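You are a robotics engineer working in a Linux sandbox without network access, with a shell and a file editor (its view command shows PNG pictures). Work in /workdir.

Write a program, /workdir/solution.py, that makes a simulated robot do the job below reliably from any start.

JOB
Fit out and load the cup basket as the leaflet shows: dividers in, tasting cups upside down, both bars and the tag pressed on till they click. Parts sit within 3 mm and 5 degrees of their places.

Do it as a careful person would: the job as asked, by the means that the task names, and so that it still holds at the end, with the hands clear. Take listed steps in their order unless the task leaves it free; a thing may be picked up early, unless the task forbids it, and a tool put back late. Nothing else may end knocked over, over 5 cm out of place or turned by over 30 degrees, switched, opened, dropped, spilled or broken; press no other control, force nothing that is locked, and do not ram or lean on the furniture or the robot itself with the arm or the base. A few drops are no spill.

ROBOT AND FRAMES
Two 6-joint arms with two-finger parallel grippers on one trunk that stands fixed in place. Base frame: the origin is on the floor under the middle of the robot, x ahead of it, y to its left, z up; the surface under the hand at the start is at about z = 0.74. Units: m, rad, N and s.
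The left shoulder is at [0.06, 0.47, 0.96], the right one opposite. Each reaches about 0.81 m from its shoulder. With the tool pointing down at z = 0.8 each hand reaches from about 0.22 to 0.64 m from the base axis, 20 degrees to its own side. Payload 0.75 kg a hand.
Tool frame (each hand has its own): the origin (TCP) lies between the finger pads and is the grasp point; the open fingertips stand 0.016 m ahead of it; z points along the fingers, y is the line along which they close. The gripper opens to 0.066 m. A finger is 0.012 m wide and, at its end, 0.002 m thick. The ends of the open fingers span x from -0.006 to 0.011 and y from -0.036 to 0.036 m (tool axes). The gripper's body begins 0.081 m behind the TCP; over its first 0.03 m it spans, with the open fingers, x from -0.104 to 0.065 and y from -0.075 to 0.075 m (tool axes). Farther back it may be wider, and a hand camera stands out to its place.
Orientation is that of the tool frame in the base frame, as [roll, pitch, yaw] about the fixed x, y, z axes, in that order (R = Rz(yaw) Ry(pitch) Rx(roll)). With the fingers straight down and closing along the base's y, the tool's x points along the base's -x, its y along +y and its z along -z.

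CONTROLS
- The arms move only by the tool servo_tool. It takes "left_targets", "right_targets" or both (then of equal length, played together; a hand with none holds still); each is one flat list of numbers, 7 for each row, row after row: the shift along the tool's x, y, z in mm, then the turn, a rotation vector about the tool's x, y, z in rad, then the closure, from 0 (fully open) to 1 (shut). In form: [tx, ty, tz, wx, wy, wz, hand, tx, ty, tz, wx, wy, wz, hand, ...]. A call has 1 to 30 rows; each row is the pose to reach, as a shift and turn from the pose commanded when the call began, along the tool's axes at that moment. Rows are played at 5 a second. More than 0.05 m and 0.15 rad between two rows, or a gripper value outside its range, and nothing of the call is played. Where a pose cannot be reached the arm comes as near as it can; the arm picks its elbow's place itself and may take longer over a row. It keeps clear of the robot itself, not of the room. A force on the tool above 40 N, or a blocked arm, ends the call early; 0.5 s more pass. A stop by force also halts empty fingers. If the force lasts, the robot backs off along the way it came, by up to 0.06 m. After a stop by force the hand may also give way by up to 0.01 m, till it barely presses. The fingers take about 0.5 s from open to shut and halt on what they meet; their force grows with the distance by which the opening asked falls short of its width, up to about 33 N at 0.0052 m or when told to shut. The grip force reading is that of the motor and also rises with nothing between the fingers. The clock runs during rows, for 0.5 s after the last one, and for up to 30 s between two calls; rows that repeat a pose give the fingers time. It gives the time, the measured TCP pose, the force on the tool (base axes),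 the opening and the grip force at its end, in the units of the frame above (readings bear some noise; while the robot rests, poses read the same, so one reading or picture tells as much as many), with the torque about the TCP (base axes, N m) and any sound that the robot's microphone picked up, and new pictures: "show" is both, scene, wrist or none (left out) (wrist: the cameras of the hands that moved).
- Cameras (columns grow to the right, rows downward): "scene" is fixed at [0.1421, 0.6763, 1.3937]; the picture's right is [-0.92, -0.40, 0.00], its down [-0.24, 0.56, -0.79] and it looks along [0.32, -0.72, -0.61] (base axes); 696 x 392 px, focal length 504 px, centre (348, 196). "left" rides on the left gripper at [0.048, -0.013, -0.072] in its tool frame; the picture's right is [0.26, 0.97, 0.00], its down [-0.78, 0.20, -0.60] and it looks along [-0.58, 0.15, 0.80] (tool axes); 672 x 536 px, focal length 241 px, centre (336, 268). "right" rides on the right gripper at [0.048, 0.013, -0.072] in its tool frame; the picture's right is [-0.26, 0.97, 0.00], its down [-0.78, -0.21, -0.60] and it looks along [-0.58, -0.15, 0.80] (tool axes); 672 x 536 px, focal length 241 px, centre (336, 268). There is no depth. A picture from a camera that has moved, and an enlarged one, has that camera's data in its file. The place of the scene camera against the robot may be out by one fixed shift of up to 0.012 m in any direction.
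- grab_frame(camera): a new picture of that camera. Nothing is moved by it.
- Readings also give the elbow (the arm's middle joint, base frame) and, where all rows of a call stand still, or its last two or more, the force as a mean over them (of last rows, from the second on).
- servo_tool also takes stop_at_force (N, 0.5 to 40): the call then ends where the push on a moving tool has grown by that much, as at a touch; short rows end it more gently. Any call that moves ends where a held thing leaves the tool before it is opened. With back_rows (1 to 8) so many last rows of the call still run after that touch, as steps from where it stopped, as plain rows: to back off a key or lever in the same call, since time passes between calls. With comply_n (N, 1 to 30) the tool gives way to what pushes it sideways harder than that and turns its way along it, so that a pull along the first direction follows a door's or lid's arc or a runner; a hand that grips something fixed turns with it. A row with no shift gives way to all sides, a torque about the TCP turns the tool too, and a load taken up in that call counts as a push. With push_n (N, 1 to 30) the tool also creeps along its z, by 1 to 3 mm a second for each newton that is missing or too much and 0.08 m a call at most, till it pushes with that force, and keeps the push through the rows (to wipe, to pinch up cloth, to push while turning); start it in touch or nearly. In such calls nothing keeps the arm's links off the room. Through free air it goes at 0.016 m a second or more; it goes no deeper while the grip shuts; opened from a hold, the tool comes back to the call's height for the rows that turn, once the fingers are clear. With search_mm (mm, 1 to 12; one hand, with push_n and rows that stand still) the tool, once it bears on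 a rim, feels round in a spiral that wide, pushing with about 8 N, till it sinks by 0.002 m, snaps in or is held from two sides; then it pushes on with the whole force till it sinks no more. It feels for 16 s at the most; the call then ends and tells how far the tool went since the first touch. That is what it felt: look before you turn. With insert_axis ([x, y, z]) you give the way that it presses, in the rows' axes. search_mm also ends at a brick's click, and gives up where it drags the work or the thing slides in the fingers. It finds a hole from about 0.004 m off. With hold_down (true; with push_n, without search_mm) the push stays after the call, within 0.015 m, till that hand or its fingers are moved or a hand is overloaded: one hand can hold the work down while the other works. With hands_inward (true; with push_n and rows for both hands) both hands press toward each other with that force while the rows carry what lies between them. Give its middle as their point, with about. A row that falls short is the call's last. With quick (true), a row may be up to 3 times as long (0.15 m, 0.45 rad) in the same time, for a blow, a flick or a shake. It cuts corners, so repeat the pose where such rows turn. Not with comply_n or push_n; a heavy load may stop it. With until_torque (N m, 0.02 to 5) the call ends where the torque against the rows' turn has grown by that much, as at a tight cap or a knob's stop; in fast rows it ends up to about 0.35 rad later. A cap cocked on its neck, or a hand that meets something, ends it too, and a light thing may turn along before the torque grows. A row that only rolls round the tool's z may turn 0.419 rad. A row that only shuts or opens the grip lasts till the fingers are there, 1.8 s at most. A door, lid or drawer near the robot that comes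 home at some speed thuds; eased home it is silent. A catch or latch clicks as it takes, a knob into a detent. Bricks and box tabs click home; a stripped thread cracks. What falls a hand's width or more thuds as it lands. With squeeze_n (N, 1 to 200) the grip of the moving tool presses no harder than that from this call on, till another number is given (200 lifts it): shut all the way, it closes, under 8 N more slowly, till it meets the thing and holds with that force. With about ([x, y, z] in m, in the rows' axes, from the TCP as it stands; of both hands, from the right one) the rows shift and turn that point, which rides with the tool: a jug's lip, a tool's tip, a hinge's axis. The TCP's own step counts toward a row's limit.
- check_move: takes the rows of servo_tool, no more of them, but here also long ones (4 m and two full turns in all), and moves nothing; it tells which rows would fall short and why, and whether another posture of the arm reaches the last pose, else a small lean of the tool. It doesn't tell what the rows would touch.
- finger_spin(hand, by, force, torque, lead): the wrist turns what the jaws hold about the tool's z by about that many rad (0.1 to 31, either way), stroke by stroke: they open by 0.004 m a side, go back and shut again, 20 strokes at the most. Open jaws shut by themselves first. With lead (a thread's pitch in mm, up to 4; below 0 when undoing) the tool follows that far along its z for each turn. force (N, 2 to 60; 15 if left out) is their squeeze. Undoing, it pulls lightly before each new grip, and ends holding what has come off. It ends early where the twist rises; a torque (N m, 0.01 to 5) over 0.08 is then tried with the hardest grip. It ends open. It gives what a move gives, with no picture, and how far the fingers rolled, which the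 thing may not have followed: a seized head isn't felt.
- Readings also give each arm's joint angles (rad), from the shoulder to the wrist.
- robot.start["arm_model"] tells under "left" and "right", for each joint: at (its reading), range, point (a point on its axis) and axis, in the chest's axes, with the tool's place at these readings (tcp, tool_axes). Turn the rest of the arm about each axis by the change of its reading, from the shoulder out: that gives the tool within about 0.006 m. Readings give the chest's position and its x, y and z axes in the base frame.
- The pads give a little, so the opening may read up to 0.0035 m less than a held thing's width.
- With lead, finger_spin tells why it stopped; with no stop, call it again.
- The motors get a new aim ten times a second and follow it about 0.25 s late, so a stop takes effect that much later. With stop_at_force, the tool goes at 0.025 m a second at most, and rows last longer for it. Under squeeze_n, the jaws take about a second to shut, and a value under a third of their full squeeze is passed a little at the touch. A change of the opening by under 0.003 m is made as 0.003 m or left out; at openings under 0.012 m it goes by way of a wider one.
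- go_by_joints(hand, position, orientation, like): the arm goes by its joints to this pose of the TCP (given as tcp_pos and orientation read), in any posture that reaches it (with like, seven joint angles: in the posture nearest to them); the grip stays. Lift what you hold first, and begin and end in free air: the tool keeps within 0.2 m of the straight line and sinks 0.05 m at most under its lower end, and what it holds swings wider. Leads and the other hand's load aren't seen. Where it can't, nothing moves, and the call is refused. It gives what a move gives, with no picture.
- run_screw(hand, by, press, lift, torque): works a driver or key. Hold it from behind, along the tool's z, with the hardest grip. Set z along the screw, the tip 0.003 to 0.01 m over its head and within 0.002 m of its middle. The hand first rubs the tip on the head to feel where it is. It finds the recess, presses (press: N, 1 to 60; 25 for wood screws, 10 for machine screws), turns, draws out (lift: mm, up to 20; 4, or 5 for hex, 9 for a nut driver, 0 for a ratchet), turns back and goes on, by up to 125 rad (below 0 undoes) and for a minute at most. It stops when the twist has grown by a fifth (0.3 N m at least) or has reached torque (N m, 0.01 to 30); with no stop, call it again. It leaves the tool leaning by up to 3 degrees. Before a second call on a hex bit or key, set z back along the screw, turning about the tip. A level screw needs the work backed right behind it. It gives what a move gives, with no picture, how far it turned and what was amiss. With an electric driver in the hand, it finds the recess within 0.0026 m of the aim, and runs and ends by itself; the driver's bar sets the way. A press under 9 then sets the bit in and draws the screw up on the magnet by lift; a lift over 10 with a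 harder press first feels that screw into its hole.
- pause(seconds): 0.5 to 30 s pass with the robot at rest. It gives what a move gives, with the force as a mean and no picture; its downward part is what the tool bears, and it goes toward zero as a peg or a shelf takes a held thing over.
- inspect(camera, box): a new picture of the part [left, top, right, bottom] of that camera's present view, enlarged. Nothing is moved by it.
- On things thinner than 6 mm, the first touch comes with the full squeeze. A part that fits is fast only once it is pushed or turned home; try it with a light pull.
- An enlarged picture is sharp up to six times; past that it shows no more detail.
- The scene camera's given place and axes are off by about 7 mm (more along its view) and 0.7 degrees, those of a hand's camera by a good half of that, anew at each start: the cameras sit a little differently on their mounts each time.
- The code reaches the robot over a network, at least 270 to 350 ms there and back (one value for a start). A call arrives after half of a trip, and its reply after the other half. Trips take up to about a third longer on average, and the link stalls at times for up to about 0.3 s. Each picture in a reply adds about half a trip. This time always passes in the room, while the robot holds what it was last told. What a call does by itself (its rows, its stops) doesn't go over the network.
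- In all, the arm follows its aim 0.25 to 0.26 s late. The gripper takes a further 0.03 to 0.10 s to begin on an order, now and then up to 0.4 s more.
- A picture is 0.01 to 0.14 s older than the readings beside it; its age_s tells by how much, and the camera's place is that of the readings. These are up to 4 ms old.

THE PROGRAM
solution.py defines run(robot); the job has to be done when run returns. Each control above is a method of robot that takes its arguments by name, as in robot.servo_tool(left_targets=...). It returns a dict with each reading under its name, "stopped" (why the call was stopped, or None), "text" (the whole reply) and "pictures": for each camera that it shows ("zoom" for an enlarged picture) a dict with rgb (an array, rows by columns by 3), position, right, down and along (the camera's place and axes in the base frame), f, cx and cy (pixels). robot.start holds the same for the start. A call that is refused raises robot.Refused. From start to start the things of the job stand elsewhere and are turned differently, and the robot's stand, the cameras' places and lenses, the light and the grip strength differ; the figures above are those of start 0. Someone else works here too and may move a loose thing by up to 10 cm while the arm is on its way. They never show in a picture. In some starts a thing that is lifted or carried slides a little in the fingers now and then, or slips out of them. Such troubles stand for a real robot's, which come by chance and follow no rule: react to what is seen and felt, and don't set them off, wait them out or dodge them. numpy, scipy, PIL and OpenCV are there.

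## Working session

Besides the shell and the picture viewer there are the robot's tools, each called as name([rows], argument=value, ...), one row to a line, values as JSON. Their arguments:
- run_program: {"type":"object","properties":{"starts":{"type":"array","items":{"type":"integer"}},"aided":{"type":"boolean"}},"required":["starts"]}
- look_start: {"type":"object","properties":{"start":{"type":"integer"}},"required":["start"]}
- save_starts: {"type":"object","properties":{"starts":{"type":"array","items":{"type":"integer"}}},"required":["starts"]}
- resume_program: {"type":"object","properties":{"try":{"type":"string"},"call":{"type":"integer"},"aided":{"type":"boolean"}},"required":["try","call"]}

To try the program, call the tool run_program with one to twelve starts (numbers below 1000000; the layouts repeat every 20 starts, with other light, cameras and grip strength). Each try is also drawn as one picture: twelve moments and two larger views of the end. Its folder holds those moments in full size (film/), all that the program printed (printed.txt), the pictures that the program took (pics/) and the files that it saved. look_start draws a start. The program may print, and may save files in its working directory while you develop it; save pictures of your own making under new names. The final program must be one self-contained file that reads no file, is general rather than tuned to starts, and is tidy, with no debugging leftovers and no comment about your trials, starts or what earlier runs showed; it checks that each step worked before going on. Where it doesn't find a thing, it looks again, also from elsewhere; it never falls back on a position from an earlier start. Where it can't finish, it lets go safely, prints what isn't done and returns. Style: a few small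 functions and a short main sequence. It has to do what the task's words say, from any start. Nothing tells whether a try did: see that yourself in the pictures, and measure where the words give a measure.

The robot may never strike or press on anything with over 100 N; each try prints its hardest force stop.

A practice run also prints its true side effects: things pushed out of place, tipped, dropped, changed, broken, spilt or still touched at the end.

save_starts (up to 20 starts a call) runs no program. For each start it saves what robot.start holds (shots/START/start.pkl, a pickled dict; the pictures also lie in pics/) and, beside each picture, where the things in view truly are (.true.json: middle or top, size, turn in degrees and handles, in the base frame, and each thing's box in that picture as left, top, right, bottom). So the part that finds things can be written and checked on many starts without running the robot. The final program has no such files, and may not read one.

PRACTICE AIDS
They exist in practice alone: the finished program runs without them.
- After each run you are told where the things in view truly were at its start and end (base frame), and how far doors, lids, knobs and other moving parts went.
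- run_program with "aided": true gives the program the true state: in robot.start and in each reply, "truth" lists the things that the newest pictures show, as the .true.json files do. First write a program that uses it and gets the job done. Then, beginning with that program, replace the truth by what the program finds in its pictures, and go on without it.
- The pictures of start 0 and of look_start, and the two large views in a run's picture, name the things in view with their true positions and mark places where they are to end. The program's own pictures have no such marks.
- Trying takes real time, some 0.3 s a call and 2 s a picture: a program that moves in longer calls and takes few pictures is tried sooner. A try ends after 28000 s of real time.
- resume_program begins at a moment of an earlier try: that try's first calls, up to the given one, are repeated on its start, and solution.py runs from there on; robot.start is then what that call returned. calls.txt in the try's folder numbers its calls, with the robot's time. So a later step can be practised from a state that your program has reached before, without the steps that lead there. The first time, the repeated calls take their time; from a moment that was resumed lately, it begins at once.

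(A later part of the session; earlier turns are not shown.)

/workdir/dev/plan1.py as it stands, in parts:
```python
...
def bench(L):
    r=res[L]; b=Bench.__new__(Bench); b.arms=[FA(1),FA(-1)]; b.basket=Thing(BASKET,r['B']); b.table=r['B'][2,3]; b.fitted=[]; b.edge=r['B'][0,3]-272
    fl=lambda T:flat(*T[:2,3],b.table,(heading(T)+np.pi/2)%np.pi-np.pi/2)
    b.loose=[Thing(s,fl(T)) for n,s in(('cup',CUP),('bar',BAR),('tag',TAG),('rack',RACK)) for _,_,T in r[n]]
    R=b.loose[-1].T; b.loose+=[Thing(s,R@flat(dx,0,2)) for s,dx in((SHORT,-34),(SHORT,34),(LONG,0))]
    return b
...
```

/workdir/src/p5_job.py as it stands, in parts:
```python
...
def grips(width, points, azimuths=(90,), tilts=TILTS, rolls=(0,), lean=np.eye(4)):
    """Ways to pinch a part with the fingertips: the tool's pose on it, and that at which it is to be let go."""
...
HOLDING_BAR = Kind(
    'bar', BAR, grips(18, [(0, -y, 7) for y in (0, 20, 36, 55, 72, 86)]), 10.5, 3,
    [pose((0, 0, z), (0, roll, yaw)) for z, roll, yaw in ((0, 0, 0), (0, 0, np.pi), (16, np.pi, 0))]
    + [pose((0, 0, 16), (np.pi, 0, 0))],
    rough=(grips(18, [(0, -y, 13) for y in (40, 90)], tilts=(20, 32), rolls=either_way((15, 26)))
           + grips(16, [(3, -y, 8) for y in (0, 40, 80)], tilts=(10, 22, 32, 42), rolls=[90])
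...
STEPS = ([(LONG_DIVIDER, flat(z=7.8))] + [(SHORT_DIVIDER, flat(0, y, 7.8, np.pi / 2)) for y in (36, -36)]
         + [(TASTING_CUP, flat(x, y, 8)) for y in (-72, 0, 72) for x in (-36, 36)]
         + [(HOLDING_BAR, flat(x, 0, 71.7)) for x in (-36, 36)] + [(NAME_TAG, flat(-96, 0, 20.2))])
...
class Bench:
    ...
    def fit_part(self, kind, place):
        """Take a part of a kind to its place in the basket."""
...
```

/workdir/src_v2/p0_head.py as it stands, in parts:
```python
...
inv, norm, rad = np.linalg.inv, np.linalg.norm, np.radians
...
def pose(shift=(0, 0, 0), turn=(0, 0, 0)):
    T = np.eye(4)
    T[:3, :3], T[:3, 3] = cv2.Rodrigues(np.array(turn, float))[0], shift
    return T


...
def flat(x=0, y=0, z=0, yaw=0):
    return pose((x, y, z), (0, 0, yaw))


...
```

```bash
cd /workdir; cat src/p5_job.py src/x_hooks.py
```

```text
# ---------------------------------------------------------------- the parts

Grip = collections.namedtuple('Grip', 'cost width pick put')
Plan = collections.namedtuple('Plan', 'cost arm grip start end', defaults=[None] * 4)
# depth: how far a part sinks from where it first meets anything; catch: how far short it stops till it is pressed;
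# turns: those that leave it the same; rough: grips that only serve to shift or right it; falls: ways to lie wrongly
Kind = collections.namedtuple('Kind', 'name shape grips depth catch turns squeeze rough falls',
                              defaults=(0, [flat(), flat(yaw=np.pi)], 200, [], []))
TILTS, STEEP = (10, 16, 22, 27, 32, 37, 42), (42, 48, 55, 62, 69, 90, 111, 125, 135)


def grips(width, points, azimuths=(90,), tilts=TILTS, rolls=(0,), lean=np.eye(4)):
    """Ways to pinch a part with the fingertips: the tool's pose on it, and that at which it is to be let go."""
    found = []
    for point, azimuth, tilt, roll in itertools.product(points, azimuths, tilts, rolls):
        T = pose(point, (0, rad(roll), 0)) @ tool_pose((0, 0, 0), azimuth, tilt) @ pose((-3.8, 0, -14))
        cost = (min(abs(tilt), 45) / 22) ** 2 + abs(point[1]) / 30 + (point[2] - points[0][2]) / 2.5
        found.append(Grip(cost, width, T, lean @ T))
    return found


def either_way(angles):
    return [sign * angle for angle in angles for sign in (1, -1)]


LONG_DIVIDER = Kind('long divider', LONG, grips(4, [(0, -y, 24) for y in (0, 12, 52, 66)]), 38)
SHORT_DIVIDER = Kind('short divider', SHORT, grips(4, [(0, -y, 24) for y in (20, 30, 42)]), 42)
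TASTING_CUP = Kind(
    'cup', CUP, grips(50, [(0, 0, z) for z in (45, 49, 53)]), 42, 0, [flat(yaw=k * np.pi / 12) for k in range(24)], 18,
    rough=(grips(50, [(0, 0, 45), (0, 0, 51)], tilts=(48, 55)) + grips(51, [(0, 0, 40)], tilts=either_way(STEEP))
           + grips(54, [(0, 0, 22)], tilts=either_way((125, 135)))),
    falls=[resting(CUP, 0, roll, 0) for roll in (93.9, -93.9, 180)])
HOLDING_BAR = Kind(
    'bar', BAR, grips(18, [(0, -y, 7) for y in (0, 20, 36, 55, 72, 86)]), 10.5, 3,
    [pose((0, 0, z), (0, roll, yaw)) for z, roll, yaw in ((0, 0, 0), (0, 0, np.pi), (16, np.pi, 0))]
    + [pose((0, 0, 16), (np.pi, 0, 0))],
    rough=(grips(18, [(0, -y, 13) for y in (40, 90)], tilts=(20, 32), rolls=either_way((15, 26)))
           + grips(16, [(3, -y, 8) for y in (0, 40, 80)], tilts=(10, 22, 32, 42), rolls=[90])
           + grips(16, [(4, -y, 8) for y in (0, 40, 80)], tilts=(0, 10, -10), rolls=[90],
                   lean=pose((-9, 0, 2), (0, rad(-37), 0)) @ flat(9))),
    falls=[resting(BAR, 0, roll, 0) for roll in (90, -90)])
NAME_TAG = Kind(
    'tag', TAG, grips(15, [(0, 0, 19)]) + grips(32, [(0, 0, 22.5)], [0]), 16, 4,
    rough=(grips(15, [(0, 0, 19)], tilts=(0, *either_way(STEEP)))
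           + grips(32, [(0, 0, 19)], [0], tilts=either_way(STEEP))),
    falls=[resting(TAG, *turn) for turn in ((0, 90, 0), (0, -90, 0), (90, 0, 0), (-90, 0, 0), (0, 180, 0))])
BASKET_WALL = Kind('basket', BASKET, grips(4, [(-74, y, 31) for y in (-85, -60, 60, 85)], (-90, 90)), 0, turns=[flat()])

STEPS = ([(LONG_DIVIDER, flat(z=7.8))] + [(SHORT_DIVIDER, flat(0, y, 7.8, np.pi / 2)) for y in (36, -36)]
         + [(TASTING_CUP, flat(x, y, 8)) for y in (-72, 0, 72) for x in (-36, 36)]
         + [(HOLDING_BAR, flat(x, 0, 71.7)) for x in (-36, 36)] + [(NAME_TAG, flat(-96, 0, 20.2))])


def centre(T, shape):
    return carry(T, (shape.points.min(0) + shape.points.max(0)) / 2)


def upright(kind, T):
    return any((T @ turn)[2, 2] > .9 for turn in kind.turns)


def play_of(part):
    """How far a part may be from where it is thought to be: between fingers it can only slide and pivot."""
    if part.shape is CUP:
        return 2, 2, 3, .04, .04, 0
    closing = abs(part.T[1, :3]).round() if part.holder.shape is not BASKET else np.array([1, 0, 0])
    return np.r_[3 - 2.5 * closing, .05 * closing + (0, 0, .01)]


def align(views, basket, part, scene):
    """Fit the basket and a part in or over it, in the frame of the first view; gives how well."""
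    locate(views[1:], basket, (4, 4, 2, .005, .005, .025), scene, (1, 3))
    spreads = {basket: (2, 2, 1.5, .005, .005, .01), views[1].camera: (2, 2, 2, .006, .006, .006)}
    fit(views, spreads, scene, (3, 2, 1.5))
    spreads[part] = play_of(part)
    locate(views, part, spreads[part], scene)
    return fit(views, spreads, scene, (1.5, 1))


def seated(misses, limit):
    """Whether a part whose points are so far from their places is in place."""
    return norm(misses.mean(0)) < limit and abs(misses[:, 2]).max() < limit + 1.2


class Bench:
    """The arms and what is known of the things on the table."""

    def __init__(self, robot):
        self.arms, self.rack, self.fitted = [Arm(robot, 'left'), Arm(robot, 'right')], Thing(RACK, None), []
        self.arms[0].mate, self.arms[1].mate = self.arms[::-1]
        self.loose = [Thing(shape, flat(x, 0, 5), self.rack) for shape, x in ((LONG, 0), (SHORT, -34), (SHORT, 34))]
        self.basket = self.table = self.edge = self.stands = self.origin = None

    def scene(self):
        return [self.basket, self.rack, *self.loose, *self.fitted]

    def park(self, arm):
        arm.opening = 66
        if arm.off(arm.rest) > 20:
            arm.travel(arm.rest, 900)

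    def level(self):
        self.basket.T = flat(*self.basket.T[:2, 3], self.table, heading(self.basket.T))

    def prepare(self):
        for arm in self.arms:
            arm.swing(arm.rest)
        self.basket = Thing(BASKET, calibrate(self.arms))
        self.table = self.basket.T[2, 3]

    def overview(self, attempt):
        """Views of the table from three places for each hand; they differ from one attempt to the next."""
        views, (x, y, z) = [], self.basket.T[:3, 3] + (0, 30 * np.sin(2 * attempt), 0)
        for arm in self.arms:
            self.park(arm.mate)
            arm.opening = 66
            for dx, dy, *way in ((-60, 290, 90, 0, 380), (-170, 140, 0, 0, 380), (-175, 0, 90, 12, 260)):
                arm.travel(arm.aim((x + dx, y + dy * arm.side, z), *way), z + 160)
                views.append(arm.look())
        return views

    def find(self, views, shape, count, middle, half):
        """Up to count things of a shape that stand on the table."""
        found = scan(views, shape, (*middle, self.table), half, count + 2, basket=shape is not BASKET and self.basket)
        rated, things = [(sum(rate(view, shape, T[None], 2.5)[0] for view in views), T) for T in found], []
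        for score, T in sorted(rated, key=lambda pair: -pair[0]):
            if score > (1.1 if shape is CUP else .6) and all(norm(T - thing.T) > 17 for thing in things):
                things.append(Thing(shape, T))
                fit(views, {things[-1]: on_table(shape, T, 3, .02)}, (), (4, 3, 2))
        return things[:count]

    def survey(self, attempt):
        """Find the basket, the rack and the parts that are not yet fitted."""
        views, left = self.overview(attempt), [kind.shape for kind, _ in STEPS[len(self.fitted):]]
        self.basket.T = first(self.find(views, BASKET, 1, self.basket.T[:2, 3], (110, 110)), 'basket').T
        x, y = self.basket.T[:2, 3]
        self.rack.T = first(self.find(views, RACK, 1, (x - 175, y), (130, 170)), 'rack').T
        self.loose = [thing for thing in self.loose if thing.holder and thing.doubts < 2]
        for shape in {CUP, BAR, TAG}.intersection(left):
            self.loose += self.find(views, shape, left.count(shape), (480, y), (300, 480))
        for kind, place in STEPS[len(self.fitted):][:left.count(left[0])]:
            if sum(thing.shape is kind.shape for thing in self.loose) < left.count(kind.shape):
                fallen_in = Thing(kind.shape, place, self.basket)
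                self.loose += [fallen_in] * bool(refind(views, fallen_in, self.scene(), ()) > .55)
        if self.edge is None:
            self.edge = table_edge(views, self.rack.T[:3, 3])
            self.stands = [thing.T[:2, 3] for thing in self.scene() if not thing.holder]

    def room(self, points, but=()):
        """How far the points keep from all things but the given ones."""
        near = points[points[:, 2] < self.table + 130]
        return min([40] + [thing.shape.distances(carry(inv(thing.world()), near)).min() for thing in self.scene()
                           if thing not in but and (norm(near - thing.world()[:3, 3], axis=1) < 180).any()])

    def strain(self, arm, T, opening, but=()):
        """How awkward a pose is for the hand; infinite where it is out of reach or has no room."""
        span = max(norm(wrist_from_shoulder(arm.side, T) + (0, 0, z)) for z in (0, 40))
        if span > REACH or T[2, 2] > -.3:
            return np.inf
        q, points = inverse(arm.side, T), carry(T, hand_shape(arm.side, opening).points)
        room, roll = 3 * (points[:, 2].min() - self.table), max(abs(q[5]), abs(heading(T) - q[0]))
        if q[2] > 2.6 or not .35 < q[4] < 2.1 or abs(q[3]) > 1.7 or roll > 2.3 or room < 2.5:
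            return np.inf
        room, slant = min(room, self.room(points, but)), 10 * abs(T[2, 1]) + 6 * ramp(T[2, 2], -.74, -.34)
        return np.inf if room < 2.5 else 6 * ramp(span, 550, REACH) ** 2 + 4 * ramp(room, 7, 2.5) + roll / 4 + slant

    def plan(self, kind, part, start, end, rough=()):
        """The easiest way to take a part from one pose to another; its cost is infinite if there is none."""
        best = Plan(np.inf)
        for grip, arm in itertools.product([*kind.grips, *rough], self.arms):
            cost, chosen = grip.cost, []
            for T, tool, play in ((start, grip.pick, 16), (end, grip.put, 8)):
                if cost < best.cost:
                    strains = [self.strain(arm, T @ turn @ tool, grip.width + play, [part]) for turn in kind.turns]
                    cost, chosen = cost + min(strains), chosen + [kind.turns[np.argmin(strains)]]
            if cost < best.cost:
                best = Plan(cost, arm, grip, *chosen)
        return best

    def free_spots(self, part, rests, place):
        """Poses in which a part has room on the table, those nearest its way to the place first."""
        spots = [(*(a + b) / 2, self.table) for a, b in itertools.combinations_with_replacement(self.stands, 2)]
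        spots.sort(key=lambda spot: norm(part.world()[:3, 3] - spot) + norm(place[:3, 3] - spot))
        for spot, rest, yaw in itertools.product(spots, rests, rad([0, -45, 45, 90])):
            T = flat(*spot, yaw) @ rest
            if (not yaw or on_table(part.shape, T, 0, 1).any()) and self.room(carry(T, part.shape.points), [part]) > 18:
                yield T

    def onward(self, kind, part, T, place):
        """What it costs to right a part that lies at T, or to fit one that stands there."""
        if not upright(kind, T):
            return self.plan(kind, part, T, flat(*centre(T, part.shape)[:2], self.table), kind.rough).cost
        return min(self.plan(kind, part, T, place).cost, np.inf if upright(kind, part.world()) else 20)

    def route(self, kind, part, place):
        """The plan for a part's next move and its end: the place, else a spot on the table that helps; or None."""
        here = part.world()
        direct = self.plan(kind, part, here, place)
        if direct.arm:
            return direct, place
        for rests in ([flat()], [] if upright(kind, here) else kind.falls):
            spots = ((self.onward(kind, part, T, place), T) for T in self.free_spots(part, rests, place))
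            ways = ((later, self.plan(kind, part, here, T, kind.rough), T) for later, T in spots if later < np.inf)
            ways = list(itertools.islice((way for way in ways if way[1].arm), 5))
            if ways:
                return min(ways, key=lambda way: way[0] + way[1].cost)[1:]

    def take(self, kind, part, plan):
        """Grip a part, having seen on the way down just where it is; false if it lies otherwise than was thought."""
        arm, grip, width = plan.arm, plan.start @ plan.grip.pick, plan.grip.width
        self.park(arm.mate)
        arm.opening = 66
        arm.travel(flat(z=50) @ part.world() @ grip @ flat(z=-35), self.table + 150)
        for widths, allowed in (((1, 2, 3), 25), ((), 6), ((), 6)):
            before, view = part.world(), arm.look(carry(part.world(), part.shape.points), 25)
            support, middle = refind([view], part, self.scene(), widths), (*centre(before, part.shape)[:2], self.table)
            if widths and support < .6 and not part.holder and kind is not HOLDING_BAR:
                if refind_fallen([view], part, [flat(), *kind.falls], middle, self.scene(), support):
                    return False
            if support < .3 or norm(part.world() - before) > allowed:
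                part.T, part.doubts = part.T @ inv(part.world()) @ before, part.doubts + 1
                raise Trouble(f'the {kind.name} is no longer where it was')
            T, arm.opening = part.world() @ grip, min(66, width + 16)
            if arm.off(flat(z=24) @ T) < 7:
                break
            arm.move(flat(z=40) @ T, flat(z=24) @ T, step=12)
        arm.move(T, step=6, stop_at_force=25)
        arm.settle(T, 2)
        arm.grip(0, squeeze_n=kind.squeeze)
        if kind is HOLDING_BAR and abs(arm.gap + 1.1 + width - 34) < .9:  # its other width: it is a quarter turn over
            part.T = part.T @ flat(z=8) @ pose(turn=(0, np.pi / 2, 0)) @ flat(z=-8)
            self.let_go(arm)
            return False
        if abs(arm.gap + 1.1 - width) > 2 + width / 25:
            part.doubts += 1
            raise Trouble(f'the {kind.name} is not gripped')
        return True

    def let_go(self, arm):
        arm.grip(min(66, arm.gap + 9))
        back = arm.hand.T @ flat(z=-18)
        arm.move(back, flat(z=54) @ back, step=12)
        arm.grip(66)

    def drag(self, kind, handle, shifts):
        """Slide a thing, with what holds it, along the table by the first of the shifts that is free."""
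        base = handle.holder or handle
        things = [thing for thing in self.scene() if base in (thing, thing.holder)]
        points = np.vstack([carry(thing.world(), thing.shape.points[::3]) for thing in things])
        shift = next((s for s in shifts if all(self.room(points + k * s, things) > 7 for k in (1, .7, .4))), 0)
        plan = self.plan(kind, handle, handle.world(), handle.world())
        if norm(shift) > 8 and plan.arm:
            self.take(kind, handle, plan)
            plan.arm.move(flat(*shift) @ plan.arm.hand.T, step=8)
            self.let_go(plan.arm)
            base.T = flat(*shift) @ base.T

    def draw_in(self):
        """Bring the basket within easy reach, first making room by easing the rack toward the table's edge."""
        (x, y), rack = self.basket.T[:2, 3], self.rack.T[:2, 3]
        shifts = [s for s in box(range(-45, 1, 5), range(-30, 31, 10), [0])
                  if norm(rack + s[:2] - self.stands[1]) < 45.5 and rack[0] + s[0] > self.edge + 32]
        if self.loose[0].holder is self.rack:
< truncated lines 266-272 >
...e table, away from the leaflet, and no higher than things on the way demand."""
        start, goal = flat(z=26) @ arm.hand.T, T @ inv(part.T)
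        back = flat(x=min(0, max(goal[0, 3], self.basket.T[0, 3]) - start[0, 3])) @ start
        way = [start, *between(start, back, 25), *between(back, flat(z=start[2, 3] - goal[2, 3]) @ goal, 25)]
        points, lifts = np.vstack([carry(part.T, part.shape.points[::4]), arm.hand.shape.points]), [0]
        for P in way:
            lifts.append(next(z for z in range(lifts[-1], 300, 5) if self.room(carry(flat(z=z) @ P, points), [part])
                              > 12 + .08 * np.ptp(part.shape.points[:, 1])))
        lifts = np.maximum(lifts[2:] + lifts[-1:], [0] * (len(way) - 1) + [goal[2, 3] - start[2, 3]])
        arm.move(*(flat(z=z) @ P for z, P in zip(lifts, way)), goal, step=35)

    def put_down(self, arm, part, spot):
        T = spot.world() @ inv(part.T)
        self.bring(arm, part, flat(z=26) @ spot.world())
        arm.settle(flat(z=26) @ T)
        arm.move(flat(z=1) @ T, step=6)
        part.T, part.holder = spot.T, spot.holder
        self.let_go(arm)

    def fetch(self, kind, place):
        """Pick up a part for a place, first shifting or righting it on the table if need be; gives it and the plan."""
        parts = [thing for thing in self.loose if thing.shape is kind.shape]
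        parts.sort(key=lambda t: (t.holder is not self.basket, t.world()[1, 3] - norm(t.world()[:3, 3] - shoulder(1))))
        for _ in range(8):
            routes = ((part, self.route(kind, part, place)) for part in parts)
            part, (plan, end) = first((pair for pair in routes if pair[1]), f'{kind.name} within reach')
            if self.take(kind, part, plan):
                self.origin = Thing(part.shape, part.T @ plan.start, part.holder)
                part.T, part.holder = inv(plan.grip.put), plan.arm.hand
                if end is place:
                    return part, plan
                self.put_down(plan.arm, part, Thing(part.shape, end @ plan.end))
        raise Trouble(f'the {kind.name} is not set right')

    def watch(self, arm, part, place):
        """See with both hands how a part lies to the basket; gives how far its points are from their places."""
        watcher, basket = arm.mate, self.basket
        if watcher.off(watcher.rest) < 20:
            watcher.move(watcher.aim(carry(basket.T, (-15, 0, 45)), 65, 45, 370))
        views = [a.look(around(basket.T, (105, 125), 95)) for a in (arm, watcher)]
        if align(views, basket, part, [*self.scene(), arm.hand]) < .25:
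            raise Trouble('the part is not seen at the basket')
        return carry(inv(basket.T) @ part.world() - place, part.shape.points)

    def lower(self, kind, part, arm, place):
        """Line the held part up with its place and sink it in, looking at each stage."""
        sinkings = 0
        for _ in range(14):
            misses = self.watch(arm, part, place)
            goal, heights = self.basket.T @ place @ inv(part.T), misses[:, 2]
            if heights.max() < kind.depth - 2.5 or self.clicked():
                if sinkings == 3 or self.clicked() or seated(misses - (0, 0, kind.catch), 1.5 + kind.catch / 3):
                    return
                if kind is TASTING_CUP:
                    arm.move(flat(z=8) @ goal, step=6)
                    arm.settle(flat(z=8) @ goal)
                arm.move(flat(z=kind.catch - 1) @ goal, step=5)
                sinkings += 1
            elif heights.min() < kind.depth + 1:
                arm.move(flat(z=kind.depth + 12 - heights.min()) @ arm.hand.T, step=10)
            elif norm(wrist_from_shoulder(arm.side, goal)) > REACH + 5:
                raise Trouble(f'the {kind.name} has slid too far in the fingers')
            else:
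                arm.move(flat(z=kind.depth + 5) @ goal, step=8)
                arm.settle(flat(z=kind.depth + 5) @ goal)
                arm.move(flat(z=kind.depth - 7) @ goal, step=4)
        raise Trouble(f'the {kind.name} jams')

    def press_home(self, part, arm, misses, force):
        """Press on a part with shut fingertips, where it stands proudest."""
        points = part.shape.points
        spot = carry(part.world(), (0, np.average(points[:, 1], weights=np.maximum(misses[:, 2], .5)), points[:, 2].max()))
        ways = [(tilt, tool_pose(spot, azimuth, tilt) @ pose((-8, 0, -16))) for azimuth in range(-90, 91, 15) for tilt in TILTS]
        T = min(ways, key=lambda way: (way[0] / 22) ** 2 + min(99, self.strain(arm, way[1], 0, [part])))[1]
        arm.opening = 0
        arm.travel(flat(z=7) @ T, T[2, 3] + 50)
        arm.settle(flat(z=7) @ T)
        arm.move(T, step=3)
        arm.press(T, force)
        arm.move(flat(z=25) @ T, flat(z=70) @ T, step=14)
        arm.grip(66)

    def seat(self, kind, part, arm, place):
        """See that a part that was let go is in its place, pressing it on till it clicks if it has a catch."""
        for force in (22, 27, 31):
            if self.clicked():
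                return
            misses = self.watch(arm, part, place)
            if seated(misses, 2.4) and not kind.catch:
                return
            if kind is TASTING_CUP or not seated(misses * (1, 1, 0), 5):
                break
            self.press_home(part, arm, misses, force if kind.catch else force / 2)
        if not self.clicked():
            raise Trouble(f'the {kind.name} is not seated')

    def fit_part(self, kind, place):
        """Take a part of a kind to its place in the basket."""
        self.level()
        if not self.clicked():
            part, plan = self.fetch(kind, self.basket.T @ place)
            self.bring(plan.arm, part, flat(z=kind.depth + 14) @ self.basket.T @ place @ plan.end)
            self.lower(kind, part, plan.arm, place @ plan.end)
            part.T, part.holder = inv(self.basket.T) @ part.world(), self.basket
            self.let_go(plan.arm)
            self.seat(kind, part, plan.arm, place @ plan.end)
        self.loose = [thing for thing in self.loose if thing.holder is not self.basket or thing.shape is not kind.shape]
        self.fitted.append(Thing(kind.shape, place, self.basket))
        for arm in self.arms:
            arm.clicked = False

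    def clicked(self):
        """Whether the part in work has a catch and was heard to click."""
        return STEPS[len(self.fitted)][0].catch > 0 and any(arm.clicked for arm in self.arms)

    def free_hands(self):
        """Put back what a hand still holds, and open it."""
        for arm in self.arms:
            for part in [thing for thing in self.loose if thing.holder is arm.hand]:
                arm.grip(0)
                if arm.gap > 1.5 and not self.clicked():
                    self.put_down(arm, part, self.origin)
                part.T, part.holder = self.origin.T, self.origin.holder
            if arm.opening == 0:
                self.let_go(arm)


def first(things, name):
    for thing in things:
        return thing
    raise Trouble(f'no {name} is found')


def table_edge(views, start):
    """The x at which the table ends, going from a point on it toward the robot."""
    line, drops = start - np.outer(np.arange(55, 200, 4), (1, 0, 0)), 0
    for view, y in itertools.product(views, (-90, 0, 90)):
        at = view.pixels(carry(inv(view.camera.T), line + (0, y, 0)))
        drops = drops + np.diff(view.sample(at[None], 'light')[0]) * view.shows(at)[1:] * view.shows(at)[:-1]
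    return line[drops.argmin(), 0]


def work(bench, attempt):
    """Look round, then go on with the job from where it stands."""
    bench.free_hands()
    if bench.basket is None:
        bench.prepare()
    bench.survey(attempt)
    if not bench.fitted and bench.basket.T[0, 3] > 535:
        bench.draw_in()
        bench.survey(attempt)
    for kind, place in STEPS[len(bench.fitted):]:
        bench.fit_part(kind, place)


def run(robot):
    bench = Bench(robot)
    for attempt in range(ATTEMPTS):
        try:
            work(bench, attempt)
            break
        except Trouble as trouble:
            print('Trouble:', trouble)
    bench.free_hands()
    for arm in bench.arms:
        bench.park(arm)
    left = [kind.name for kind, _ in STEPS[len(bench.fitted):]]
    print('Not done: ' + ', '.join(left) if left else 'Done.')


ATTEMPTS = 8


# ================= development hooks (not part of the final program)
import pickle,time,io,sys,traceback
np.set_printoptions(suppress=True,linewidth=200,precision=1)
_G=globals(); _N=[0]; _CALL=[0]; _PIC=[None]
_SH={id(v):k for k,v in list(_G.items()) if isinstance(v,Shape)}
_hs=hand_shape
def hand_shape(side,gap):
    s=_hs(side,gap); _SH[id(s)]=(side,gap); return s
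import argparse
class _P(pickle.Pickler):
    def reducer_override(self,o):
        return (argparse.Namespace,(),o.__dict__) if isinstance(o,Thing) else NotImplemented
    def persistent_id(self,o):
        if isinstance(o,Shape): return ('S',_SH[id(o)])
        if isinstance(o,View): return ('V',o.src,o.camera,o.cast,np.packbits(o.clear))
_vi=View.__init__
def _vinit(self,picture,camera,cast): _vi(self,picture,camera,cast); self.src,self.cast=_PIC[0],cast
View.__init__=_vinit
def _ov(v,things,scene):
    im=(255*((v.image**2-.01).clip(0,1))**.8).astype(np.uint8)
    for t,c in zip(things[::-1],((255,0,0),(255,255,0),(0,255,0))):
        i,o=visible_edges(v,t,scene); p=np.floor(v.pixels(carry(v.relative(t),t.shape.points[i]))+.5).astype(int); im[p[:,1],p[:,0]]=c
    return im
_SUP=[None]; _fit=fit
def fit(*a,**k): _SUP[0]=_fit(*a,**k); return _SUP[0]

_LOC=[0]; _loc=locate
def locate(*a): r=_loc(*a); _LOC[0]=round(100*r); return r
def _log(*a): print(f'[{_CALL[0]}]',*a,file=open('trace.txt','a'))
def _wrapv(name):
    f=_G[name]
    def g(views,*a,**k):
        things=[x for x in a if isinstance(x,Thing)]; T0=[t.T for t in things]
        if len(views)<3 and not _IN[0]:
            with open(f'v{_CALL[0]:03d}_{name}.pkl','wb') as fh: _P(fh).dump((views,a,k))
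        r=f(views,*a,**k)
        if len(views)<3 and not _IN[0]:
            cv2.imwrite(f'v{_CALL[0]:03d}_{name}.jpg',np.hstack([_ov(v,things,a[len(things)]) for v in views])[...,::-1],[1,92])
            if name=='align' or not _IN[0]: _log(name,round(100*r),_LOC[0],*[twist(inv(A)@t.T)*[1,1,1,57.3,57.3,57.3] for A,t in zip(T0,things)])
        return r
    _G[name]=g
for _n in('refind','align'): _wrapv(_n)
_IN=[0]; _rf=refind_fallen
def refind_fallen(views,thing,rests,middle,scene,support):
    _IN[0]=1; r=_rf(views,thing,rests,middle,scene,support); _IN[0]=0; _log('fallen',r,thing.T[2,:3])
    if r: cv2.imwrite(f'v{_CALL[0]:03d}_refind.jpg',_ov(views[0],[thing],scene)[...,::-1])
    return r
class _R:
    def __init__(s,r): s.r=r; s.start=r.start; s.Refused=r.Refused
    def __getattr__(s,n):
        def f(**k):
            _CALL[0]+=1; r=getattr(s.r,n)(**k)
            if n in('grab_frame','inspect'): _PIC[0]=_CALL[0]
            else:
                h='left' if 'left_targets' in k or k.get('hand')=='left' else 'right'
                t=' | '.join(l for l in r['text'].split('\n') if any(w in l.lower() for w in('heard',)))
                open('log.txt','a').write(f"{_CALL[0]} {n} {h} {[(a,b) for a,b in k.items() if 'targets' not in a]} rows {len(k.get(h+'_targets',[]))//7} tcp {np.multiply(r[h+'_tcp_pos'],1000)} F {r[h+'_ft_force']} gap {r[h+'_finger_gap']} {r[h+'_gripper_force']} stopped {r['stopped']} {t}\n")
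                if r['stopped'] or t: _log('stop:',str(r['stopped'])[:70],t[:100],r[h+'_ft_force']); open('texts.txt','a').write(f"--- {_CALL[0]}\n{r['text']}\n")
            return r
        return f
def _wrapm(name,desc):
    f=getattr(Bench,name)
    def g(self,*a,**k):
        try: return f(self,*a,**k)
        finally: _log(name,desc(self,*a,**k))
    setattr(Bench,name,g)
_wrapm('take',lambda b,kind,part,p:f"{kind.name} {part.world()[:2,3]} {p.arm.name} up {part.world()[2,:3]} tilt {np.degrees(np.arccos(-p.grip.pick[2,2])):.0f} g {p.grip.pick[1,3]:.0f} w {p.grip.width} cost {p.cost:.1f} gap {p.arm.gap:.1f}")
_wrapm('survey',lambda b,a:f"B {b.basket.T[:3,3]} edge {b.edge or 0:.0f} "+' '.join(f"{_SH[id(t.shape)]}{t.T[:2,3].round().astype(int)}" for t in b.scene()[1:] if t and not t.holder))
_wrapm('press_home',lambda b,p,a,m,f:f'{f} clicks {a.clicked}')
_wrapm('put_down',lambda b,a,p,T:f'{T.world()[:3,3]}')
_ovw=Bench.overview
def _o(self,a):
    views=_ovw(self,a)
    with open(f's{_CALL[0]:03d}.pkl','wb') as fh: _P(fh).dump(views)
    with open(f'sb{_CALL[0]:03d}.pkl','wb') as fh: _dumpb(self,fh)
    return views
Bench.overview=_o
_watch=Bench.watch
def _w(self,arm,part,place):
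    m=_watch(self,arm,part,place)
    _log('  miss',twist(inv(flat(*place[:3,3]))@inv(self.basket.T)@part.world()@inv(place)@flat(*place[:3,3]))*[1,1,1,57.3,57.3,57.3],'held' if part.holder is arm.hand else 'FREE',_SH[id(part.shape)])
    return m
Bench.watch=_w
class _PB(_P):
    def persistent_id(self,o):
        if isinstance(o,_R): return ('R',)
        if isinstance(o,np.ndarray) and o.size>1e5: return ('Z',o.shape)
        return _P.persistent_id(self,o)
def _dumpb(self,fh): _PB(fh).dump(({k:v for k,v in self.__dict__.items() if k!='arms'},[{k:v for k,v in a.__dict__.items() if k not in('last','mate')} for a in self.arms]))
_fp=Bench.fit_part
def _f(self,kind,place):
    with open(f'ck{_CALL[0]:03d}.pkl','wb') as fh: _dumpb(self,fh)
    _log('STEP',len(self.fitted),'cpu',round(time.process_time()))
    return _fp(self,kind,place)
Bench.fit_part=_f
_CK=None #CK
if _CK:
    import base64
    _work=work
    def work(bench,attempt):
        if attempt: return _work(bench,attempt)
        class U(pickle.Unpickler):
            def find_class(s,m,n): return (lambda:Thing(None,None)) if n=='Namespace' else super().find_class(m,n)
            def persistent_load(s,p):
                return bench.arms[0].robot if p[0]=='R' else np.zeros(p[1],np.uint8) if p[0]=='Z' else _G[p[1]] if isinstance(p[1],str) else hand_shape(*p[1])
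        b,arms=U(io.BytesIO(base64.b64decode(_CK))).load(); bench.__dict__.update(b)
        for a,d in zip(bench.arms,arms): a.clicked=False; a.__dict__.update(d)
        #INJECT
        for kind,place in STEPS[len(bench.fitted):]: bench.fit_part(kind,place)
    def _ai(self,robot,name): self.robot=robot
    Arm.__init__=_ai
_read=Arm.read; _REC=[]
def _rd(self,reply):
    _read(self,reply); self.last=reply
Arm.read=_rd
_play=Arm.play
def _pl(self,commands,**k):
    try: return _play(self,commands,**k)
    finally: _REC.append((_CALL[0],self.side,self.command,self.reading,self.last[self.name+'_ft_force'],self.last[self.name+'_wrist_torque'],commands[-2:]))
Arm.play=_pl
_run=run
_print=print
def print(*a,**k):
    _print(*a,**k)
    if not k: _log('PRINT',*a)
def run(robot):
    t0=time.process_time()
    try: _run(_R(robot))
    except Exception: _log('CRASH',traceback.format_exc()); raise
    finally: pickle.dump(_REC,open('rec.pkl','wb')); print('cpu',round(time.process_time()-t0))
```

```bash
cd /workdir; sed -n 255,280p src/p5_job.py; cat runs/030_start47/trace.txt | cut -c1-200; cat dev/ck.py dev/b.sh dev/tr.sh tmp/inj1.py; ls runs/030_start47 runs/030_start47/film
```

```text
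            self.take(kind, handle, plan)
            plan.arm.move(flat(*shift) @ plan.arm.hand.T, step=8)
            self.let_go(plan.arm)
            base.T = flat(*shift) @ base.T

    def draw_in(self):
        """Bring the basket within easy reach, first making room by easing the rack toward the table's edge."""
        (x, y), rack = self.basket.T[:2, 3], self.rack.T[:2, 3]
        shifts = [s for s in box(range(-45, 1, 5), range(-30, 31, 10), [0])
                  if norm(rack + s[:2] - self.stands[1]) < 45.5 and rack[0] + s[0] > self.edge + 32]
        if self.loose[0].holder is self.rack:
            self.drag(LONG_DIVIDER, self.loose[0], sorted(shifts, key=lambda s: max(0, rack[0] + s[0] - 350) + .3 * norm(s)))
        shifts = sorted(box(range(-100, 1, 5), range(-40, 41, 10), [0]),
                        key=lambda s: max(0, x + s[0] - 515) + .6 * max(0, abs(y + s[1] - 45) - 10) + .2 * norm(s))
        self.drag(BASKET_WALL, self.basket, shifts)

    def bring(self, arm, part, T):
        """Carry the held part to T: off the table, away from the leaflet, and no higher than things on the way demand."""
        start, goal = flat(z=26) @ arm.hand.T, T @ inv(part.T)
        back = flat(x=min(0, max(goal[0, 3], self.basket.T[0, 3]) - start[0, 3])) @ start
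        way = [start, *between(start, back, 25), *between(back, flat(z=start[2, 3] - goal[2, 3]) @ goal, 25)]
        points, lifts = np.vstack([carry(part.T, part.shape.points[::4]), arm.hand.shape.points]), [0]
        for P in way:
            lifts.append(next(z for z in range(lifts[-1], 300, 5) if self.room(carry(flat(z=z) @ P, points), [part])
                              > 12 + .08 * np.ptp(part.shape.points[:, 1])))
        lifts = np.maximum(lifts[2:] + lifts[-1:], [0] * (len(way) - 1) + [goal[2, 3] - start[2, 3]])
[164] STEP 4 cpu 1
[166] refind 23 23 [-0.4  3.8  0.   0.   0.   0. ]
[166] fallen True [-1.   0.  -0.1]
[166] take cup [ 459.5 -205.2] right up [-1.   0.  -0.1] tilt 16 g -0 w 50 cost 4.5 gap 65.5
[168] refind 62 62 [-0.   0.6  1.6  0.2  0.   0. ]
[170] refind 60 60 [-0.   0.4 -0.4  0.6  0.   0. ]
[172] take cup [ 461.  -205.6] right up [-1.   0.  -0.1] tilt 48 g 13 w 51 cost 6.7 gap 49.1
[182] put_down [ 388.  -213.1  740.6]
[184] refind 92 92 [-1.3  1.4  0.   0.   0.  -0. ]
[186] refind 88 88 [-0.2  0.3  0.   0.   0.  -0. ]
[188] take cup [ 390.1 -212.1] right up [0. 0. 1.] tilt 16 g -0 w 50 cost 4.5 gap 48.1
[192] align 73 94 [-0.3 -0.5  0.5 -0.1  0.2  0.1] [-0.3 -0.1 -0.1 -0.1 -0.  -0. ]
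[192]   miss [ 0.4 -0.3 51.8 -0.2 -0.  -0.3] held CUP
[196] align 70 81 [ 0.1  0.2 -1.2  0.1 -0.5 -0.2] [ 0.   0.1  0.2  0.3 -0.  -0. ]
[196]   miss [-1.8 -0.8 34.2 -0.   0.6  0.2] held CUP
[204] align 70 85 [ 0.4 -0.1  0.9 -0.2  0.2  0.1] [ 0.1  0.1  0.1  0.1 -0.2  0. ]
[204]   miss [ 2.2  0.5  0.1  0.3 -0.9 -0.2] held CUP
[210] align 71 86 [-0.8 -0.5  0.  -0.1  0.1  0.2] [ 0.  -0.1  0.   0.   0.1 -0. ]
[210]   miss [ 2.4  1.6  0.1  0.4 -0.3 -0.2] held CUP
[214] align 71 81 [ 2.   1.2  0.4  0.3 -0.3 -0.2] [-0.2 -0.   0.  -0.   0.4 -0. ]
[214]   miss [-1.2 -1.2  0.4 -0.1  0.5  0. ] held CUP
[219] align 70 77 [-1.7 -0.9  0.3 -0.3  0.3  0.1] [ 0.4  0.5  0.   0.9 -0.6  0. ]
[219]   miss [-0.6 -1.   0.4  0.5 -0.5  0. ] FREE CUP
[221] PRINT Not done: cup, cup, cup, cup, bar, bar, tag
[221] PRINT cpu 8
import sys,base64,subprocess
subprocess.run('/workdir/dev/b.sh')
s=open('/workdir/solution.py').read()
s=s.replace("_CK=None #CK","_CK=%r"%base64.b64encode(open(f'/workdir/runs/{sys.argv[1]}/ck{int(sys.argv[2]):03d}.pkl','rb').read()))
s=s.replace('_CALL=[0]',f'_CALL=[{int(sys.argv[2])}]')
if len(sys.argv)>3: s=s.replace('#INJECT',open(sys.argv[3]).read().strip().replace('\n','\n        '))
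open('/workdir/solution.py','w').write(s)
#!/bin/sh
/workdir/dev/build.sh p0_head.py p1_shapes.py p2_vision.py p3_arm.py p4_bench.py p5_job.py x_hooks.py
#!/bin/sh
# tr.sh run from to
awk -v a=$2 -v b=$3 '{n=substr($1,2)+0; if(n>=a&&n<=b) print}' /workdir/runs/$1/trace.txt | sed -E 's/ +/ /g; s/\[ /[/g; s/-0\. /0 /g; s/\.0? / /g' | cut -c1-${4:-135}
for kind,place in STEPS[len(bench.fitted):][:1]: bench.fit_part(kind,place)
return
runs/030_start47:
calls.txt
ck164.pkl
film
film.png
log.txt
pics
printed.txt
rec.pkl
solution.py
trace.txt
v166_refind.jpg
v166_refind.pkl
v168_refind.jpg
v168_refind.pkl
v170_refind.jpg
v170_refind.pkl
v184_refind.jpg
v184_refind.pkl
v186_refind.jpg
v186_refind.pkl
v192_align.jpg
v192_align.pkl
v196_align.jpg
v196_align.pkl
v204_align.jpg
v204_align.pkl
v210_align.jpg
v210_align.pkl
v214_align.jpg
v214_align.pkl
v219_align.jpg
v219_align.pkl

runs/030_start47/film:
00_0s.png
01_31s.png
02_54s.png
03_81s.png
04_111s.png
05_139s.png
06_174s.png
07_225s.png
08_280s.png
09_353s.png
10_414s.png
11_502s.png
```

```bash
cd /workdir; dev/tr.sh 029_start61 330 420 170; python dev/ck.py 029_start61 385 tmp/inj1.py
```

```text
[331] refind 80 80 [0 -1.8 0 0 0 0 ]
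[333] take bar [657.4 242.5] left tilt 16 g -36 w 18 gap 16.8
[337] align 66 76 [-0.4 -1.5 -0.1 -0.1 0 -0.2] [-0.1 4.7 0.6 0.1 0 -0.2]
[337] miss [-0.3 -3.4 23.1 0.4 0.1 -0.3] held BAR clicks 0
[345] align 72 84 [0.3 1.1 -0.1 0 0 0.1] [0 0 0 -0.1 0 0 ]
[345] miss [0.7 -0.6 4 0.2 -0.1 -0.2] held BAR clicks 0
[349] align 67 81 [1.3 -0.7 0.1 0 -0.1 0.2] [0.7 -0.5 -3.3 0.1 0 0.2]
[349] miss [0 -0.1 0.7 0.1 -0.1 0 ] FREE BAR clicks 0
[356] stop: None heard: snap [1.5, -2.4, 2.2]
[357] press_home 22 clicks 1
[359] align 73 79 [-2.4 1.4 -0.3 0.1 0.1 0 ] [-0.4 -0.8 -1.4 0.2 0 0 ]
[359] miss [0.4 0.7 -0.7 -0.1 -0.1 0 ] FREE BAR clicks 1
[359] STEP 10 cpu 55
[362] refind 100 100 [0.3 -0.2 0 0 0 0 ]
[364] refind 66 66 [0.3 -2.3 0 0 0 0.2]
[366] take bar [609.3 421.4] left tilt 22 g -38 w 18 gap 16.8
[367] stop: stopped in row 8 (left hand): the held thing left the tool; the comman [-0.1, 0.0, -0.1]
[369] PRINT Trouble: stopped in row 8 (left hand): the held thing left the tool; the commanded pose is now the measured one
[385] survey B [529.1 85.5 740.4] edge 294 RACK[350 98] BAR[606 384] TAG[312 250]
[385] STEP 10 cpu 58
[388] refind 52 52 [0.1 -1.5 0 0 0 0.3]
[390] refind 48 48 [-0.1 -2.3 0 0 0 0 ]
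[392] take bar [609.5 384.2] left tilt 22 g -38 w 18 gap 14.8
[396] align 58 57 [-0.2 -0.4 0.7 0.1 0.5 -0.2] [0 -3 0 -0.1 0 -1 ]
[396] miss [-1.2 3.5 24.3 0.2 -0.6 -0.7] held BAR clicks 1
[400] align 56 55 [0.2 0.6 -0.7 -0.1 -0.2 0 ] [0 -0.7 -0.9 -0.6 0 -0.2]
[400] miss [-0.9 0 3.1 0.9 0.3 -0.5] held BAR clicks 1
[404] align 68 58 [1.7 -1.2 -1.6 0 -0.3 0.2] [0.7 0 -1.9 0.7 0 0.6]
[404] miss [-1.7 0.1 1.2 0.1 0.3 0.1] FREE BAR clicks 1
[411] press_home 22 clicks 1
[413] align 53 48 [-1.3 0.8 0.7 -0.2 -0.1 -0.2] [-3.7 -3 -3.8 0 0 0.1]
[413] miss [2 3.1 -2.6 0.1 0.3 0.2] FREE BAR clicks 1
```

resume_program(try="029_start61", call=385)

```text
start 61: the program ran to its end; ended at 958 s after 53 calls; force stops 0; side effects: none; picture: runs/031_start61/film.png
truly, at the start (base frame, m): 
truly, at the end (base frame, m): long divider middle [0.528, 0.09, 0.769], turned -88.0 degrees; short divider middle [0.53, 0.053, 0.769], turned 2.0 degrees; short divider middle [0.527, 0.125, 0.769], turned 2.0 degrees; tasting cup middle [0.561, 0.163, 0.779], turned 48.0 degrees; tasting cup middle [0.49, 0.16, 0.779], turned 162.0 degrees; tasting cup middle [0.565, 0.091, 0.779], turned 80.0 degrees; tasting cup middle [0.491, 0.088, 0.779], turned 137.0 degrees; tasting cup middle [0.567, 0.02, 0.779], turned 100.0 degrees; tasting cup middle [0.495, 0.017, 0.779], turned 114.0 degrees; hold-down bar middle [0.492, 0.088, 0.82], turned -88.0 degrees; hold-down bar middle [0.564, 0.091, 0.82], turned -88.0 degrees; colour tag middle [0.312, 0.254, 0.754], turned 126.0 degrees; filter cover middle [0.39, -0.47, 0.767], turned -86.0 degrees; clogged mesh sleeve middle [0.39, -0.64, 0.776], turned 90.0 degrees; orange scrap tray middle [0.56, -0.34, 0.755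], turned -90.0 degrees; filter body middle [0.54, -0.54, 0.781], turned -90.0 degrees
Not done: tag
cpu 5
```

```bash
cd /workdir; dev/tr.sh 031_start61 330 520 170
```

```text
[385] STEP 10 cpu 1
[388] refind 54 54 [0.1 -5.8 0 0 0 0.2]
[390] refind 55 55 [0.3 -2.2 0 0 0 0.1]
[395] take bar [613.6 376.4] left up [-1 0 0.] tilt 22 g -38 w 18 cost 4.6 gap 65.8
[397] refind 79 79 [0 8.7 0.2 -0.2 0 0 ]
[399] refind 86 86 [0 0.3 0.8 0 0 0 ]
[401] take bar [604.7 377.7] left up [-1 0 0.] tilt 90 g -76 w 16 cost 13 gap 14.8
[408] put_down [570.3 377.1 740.4]
[410] refind 86 86 [4.3 3.7 0 0 0 0.1]
[412] refind 91 91 [-0.1 -0.3 0 0 0 0 ]
[414] take bar [569.7 371.8] left up [0 0 1.] tilt 27 g -39 w 18 cost 4.3 gap 16.8
[418] align 73 86 [-0.5 -0.6 0.9 -0.1 0.3 -0.3] [0.1 1.6 2.4 0 0 -0.2]
[418] miss [-1.8 -1.8 20.4 0.5 0 -0.3] held BAR
[423] align 75 86 [0.9 0.3 -1.6 -0.2 -0.1 -0.2] [-0.5 -0.1 -1.3 0.4 0 -0.2]
[423] miss [-0.3 -0.1 3 0 0.1 -0.1] held BAR
[428] align 66 85 [-0.4 0.1 0 0.3 0.2 0.2] [-0.2 0.1 -1.5 -0.2 0 0.1]
[428] miss [-0.1 -0.2 1.5 0.1 0.1 0 ] FREE BAR
[434] stop: None heard: snap [2.4, -0.8, 5.4]
[436] press_home 22 clicks True
[438] PRINT Not done: tag
[438] PRINT cpu 5
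```

```bash
cd /workdir; cat > tmp/inj2.py <<'E'
HOLDING_BAR.rough[:]=grips(16, [(-4, -y, 8) for y in (0, 40, 80)], tilts=(0, 10, -10), rolls=[-90], lean=pose((9, 0, 2), (0, rad(37), 0)) @ flat(-9))
for kind,place in STEPS[len(bench.fitted):][:1]: bench.fit_part(kind,place)
return
E
python dev/ck.py 029_start61 385 tmp/inj2.py; grep -E "^40[1-9]" runs/031_start61/log.txt | cut -c1-150
```

```text
401 servo_tool left [('squeeze_n', 200)] rows 5 tcp [527.4 387.8 764.4] F [1.3, 0.2, 0.6] gap 0.0148 32.7 stopped None 
402 servo_tool left [] rows 23 tcp [523.3 404.2 798. ] F [2.6, -1.5, -1.9] gap 0.0148 33.1 stopped None 
403 servo_tool left [] rows 4 tcp [521.5 406.6 797.1] F [-1.1, 0.0, -1.3] gap 0.0148 33.1 stopped None 
404 servo_tool left [] rows 4 tcp [521.3 408.1 798.2] F [-1.0, 1.7, -0.6] gap 0.0148 33.0 stopped None 
405 servo_tool left [] rows 8 tcp [522.8 405.  771.1] F [2.4, -0.4, -2.3] gap 0.0148 32.7 stopped None 
406 servo_tool left [] rows 5 tcp [522.7 405.  771.2] F [2.2, -0.6, -1.0] gap 0.0238 0.1 stopped None 
407 servo_tool left [] rows 10 tcp [511.9 396.1 838.3] F [-1.2, 0.2, -0.9] gap 0.0238 0.1 stopped None 
408 servo_tool left [] rows 5 tcp [512.  395.8 838.2] F [-0.3, 0.0, -0.8] gap 0.0661 0.1 stopped None 
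409 servo_tool left [] rows 19 tcp [522.6 411.6 835.1] F [-2.1, -0.3, -0.1] gap 0.0661 0.1 stopped None 
```

resume_program(try="029_start61", call=385)

```text
start 61: the program ran to its end; ended at 1950 s after 489 calls; force stops 0; side effects: none; picture: runs/032_start61/film.png
truly, at the start (base frame, m): 
truly, at the end (base frame, m): long divider middle [0.525, 0.092, 0.769], turned -87.0 degrees; short divider middle [0.527, 0.056, 0.769], turned 3.0 degrees; short divider middle [0.523, 0.127, 0.769], turned 3.0 degrees; tasting cup middle [0.556, 0.166, 0.779], turned 49.0 degrees; tasting cup middle [0.486, 0.161, 0.779], turned 164.0 degrees; tasting cup middle [0.561, 0.094, 0.779], turned 81.0 degrees; tasting cup middle [0.489, 0.09, 0.779], turned 138.0 degrees; tasting cup middle [0.565, 0.023, 0.779], turned 101.0 degrees; tasting cup middle [0.494, 0.019, 0.779], turned 115.0 degrees; hold-down bar middle [0.489, 0.09, 0.82], turned -87.0 degrees; hold-down bar middle [0.56, 0.094, 0.82], turned -87.0 degrees; colour tag middle [0.312, 0.254, 0.754], turned 126.0 degrees; filter cover middle [0.39, -0.47, 0.767], turned -86.0 degrees; clogged mesh sleeve middle [0.39, -0.64, 0.776], turned 90.0 degrees; orange scrap tray middle [0.56, -0.34, 0.755], turned -90.0 degrees; filter body middle [0.54, -0.54, 0.781], turned -90.0 degrees
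Trouble: the bar is not seated
Trouble: the bar is not seated
Trouble: the bar is not seated
Trouble: the bar is not seated
Trouble: the bar is not seated
Trouble: the bar is not seated
Trouble: stopped in row 5 (left hand): the held thing left the tool; the commanded pose is now the measured one
Trouble: the bar is not seated
Not done: bar, tag
cpu 56
```

```bash
cd /workdir; dev/tr.sh 032_start61 330 520 170; ls runs/032_start61/film
```

```text
[385] STEP 10 cpu 0
[388] refind 54 54 [0.3 -4.2 0 0 0 0.4]
[390] refind 50 50 [0.2 -4 0 0 0 0 ]
[395] take bar [613.8 376.5] left up [-1 0 0.] tilt 22 g -38 w 18 cost 4.6 gap 65.8
[397] refind 100 100 [0 5 0.4 0.1 0 0 ]
[399] refind 100 100 [0 -1.3 0.1 0 0 0 ]
[401] take bar [610.1 377 ] left up [-1 0 0.] tilt 90 g 1 w 16 cost 10.6 gap 14.8
[410] put_down [588.9 268.9 740.4]
[412] refind 83 83 [-3.2 -0.2 0 0 0 0.8]
[414] refind 80 80 [0.6 0.2 0 0 0 0 ]
[416] take bar [588.9 271.5] left up [0 0 1.] tilt 16 g -86 w 18 cost 7 gap 16.8
[420] align 70 73 [-0.2 -0.2 0.5 0 0.3 -0.3] [-0.3 -5.4 0.1 0 0 0.1]
[420] miss [-0.4 7 25.8 0.2 -0.2 0.2] held BAR
[428] align 65 68 [-0.5 0.9 -0.8 0.1 0 0.1] [0 0.3 -0.3 0 0 0 ]
[428] miss [0.5 0.2 3.9 0.1 0 -0.1] held BAR
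[433] align 71 91 [0.7 -0.5 -0.1 0 -0.1 0 ] [0.2 0.1 -3.7 0.1 0 0.2]
[433] miss [0.3 0.1 0.1 0 0 0.1] FREE BAR
[440] press_home 22 clicks False
[442] align 73 82 [0.2 -0.5 0.3 -0.1 -0.1 0.1] [1.2 0.1 0.4 -0.1 0 0 ]
[442] miss [-0.9 0 0.6 0.1 0 0 ] FREE BAR
[451] press_home 27 clicks False
[453] align 71 71 [-0.4 0.1 0 0 0 -0.1] [-0.2 -0.1 0 -0.1 0 0 ]
[453] miss [-0.7 0.2 0.6 0.2 0 0.1] FREE BAR
[461] press_home 31 clicks False
[461] PRINT Trouble: the bar is not seated
[475] survey B [529.1 85.5 740.4] edge 294 RACK[351 98] TAG[312 251] BAR[607 -297]
[475] STEP 10 cpu 9
[478] refind 99 99 [-0.3 0.5 0 0 0 -0.2]
[480] refind 99 99 [0 -0.1 0 0 0 -0.1]
[482] take bar [564.6 86.5] left up [0 0 1.] tilt 32 g -40 w 18 cost 4.4 gap 16.8
[486] align 73 64 [-1.3 -0.6 0.5 -0.4 -0.1 -0.1] [-0.4 0.2 2.1 0.5 0 0.3]
[486] miss [1.4 0.7 23.8 0.2 0 0.2] held BAR
[494] align 68 70 [0.9 0.6 -1.1 0.1 0.1 0.2] [-0.4 0.3 -0.5 0.2 0 0 ]
[494] miss [0.2 0.4 2.5 -0.1 0 0.1] held BAR
[499] align 69 73 [-0.5 0.1 -0.4 0.2 0.4 -0.1] [0.5 0.2 -2.2 -0.2 0 0 ]
[499] miss [-0.4 0.2 0.3 0.1 0 0.1] FREE BAR
[506] press_home 22 clicks False
[508] align 74 71 [0.3 0.1 0.4 0.1 -0.2 0.3] [0.5 0.2 0.3 -0.1 0 0 ]
[508] miss [-0.9 -0.1 0.6 0.2 0 0.2] FREE BAR
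[517] press_home 27 clicks False
[519] align 71 71 [-0.2 0.5 0.3 0 0 -0.1] [-0.3 -0.6 0 0.1 0 -0.1]
[519] miss [-0.6 0.5 0.6 0.1 0 0 ] FREE BAR
00_832s.png
01_924s.png
02_973s.png
03_1081s.png
04_1139s.png
05_1264s.png
06_1332s.png
07_1479s.png
08_1558s.png
09_1728s.png
10_1820s.png
11_1950s.png
```

```bash
cd /workdir; ls runs/032_start61/pics | head -12; ls runs/031_start61/pics | head -12; cat dev/v.py
```

```text
436_right.json
436_right.png
439_zoom.json
439_zoom.png
441_zoom.json
441_zoom.png
448_zoom.json
448_zoom.png
450_zoom.json
450_zoom.png
464_zoom.json
464_zoom.png
435_right.json
435_right.png
438_zoom.json
438_zoom.png
440_zoom.json
440_zoom.png
448_zoom.json
448_zoom.png
450_zoom.json
450_zoom.png
461_zoom.json
461_zoom.png
import cv2,numpy as np,sys,glob
ims=[cv2.imread(glob.glob(f'/workdir/runs/{sys.argv[1]}/v{int(n):03d}_*.jpg')[0]) for n in sys.argv[3:]]
k=float(sys.argv[2]); ims=[cv2.resize(i,None,fx=k,fy=k,interpolation=cv2.INTER_AREA) for i in ims]
cv2.imwrite('/workdir/tmp/a.png',np.vstack(ims) if ims[0].shape[1]>ims[0].shape[0]*2 else np.hstack(ims))
```

```bash
cd /workdir; python -c "
import cv2,numpy as np
fs=['031_start61/pics/439_zoom','032_start61/pics/439_zoom','032_start61/pics/450_zoom','031_start61/pics/461_zoom','032_start61/pics/464_zoom','032_start61/pics/466_zoom']
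fs[0]='031_start61/pics/450_zoom'
ims=[cv2.imread('runs/'+f+'.png') for f in fs]
ims=[cv2.resize(i,(560,447)) for i in ims]
cv2.imwrite('tmp/a.png',np.vstack([np.hstack(ims[:3]),np.hstack(ims[3:])]))"
```

```text
(no output)
```

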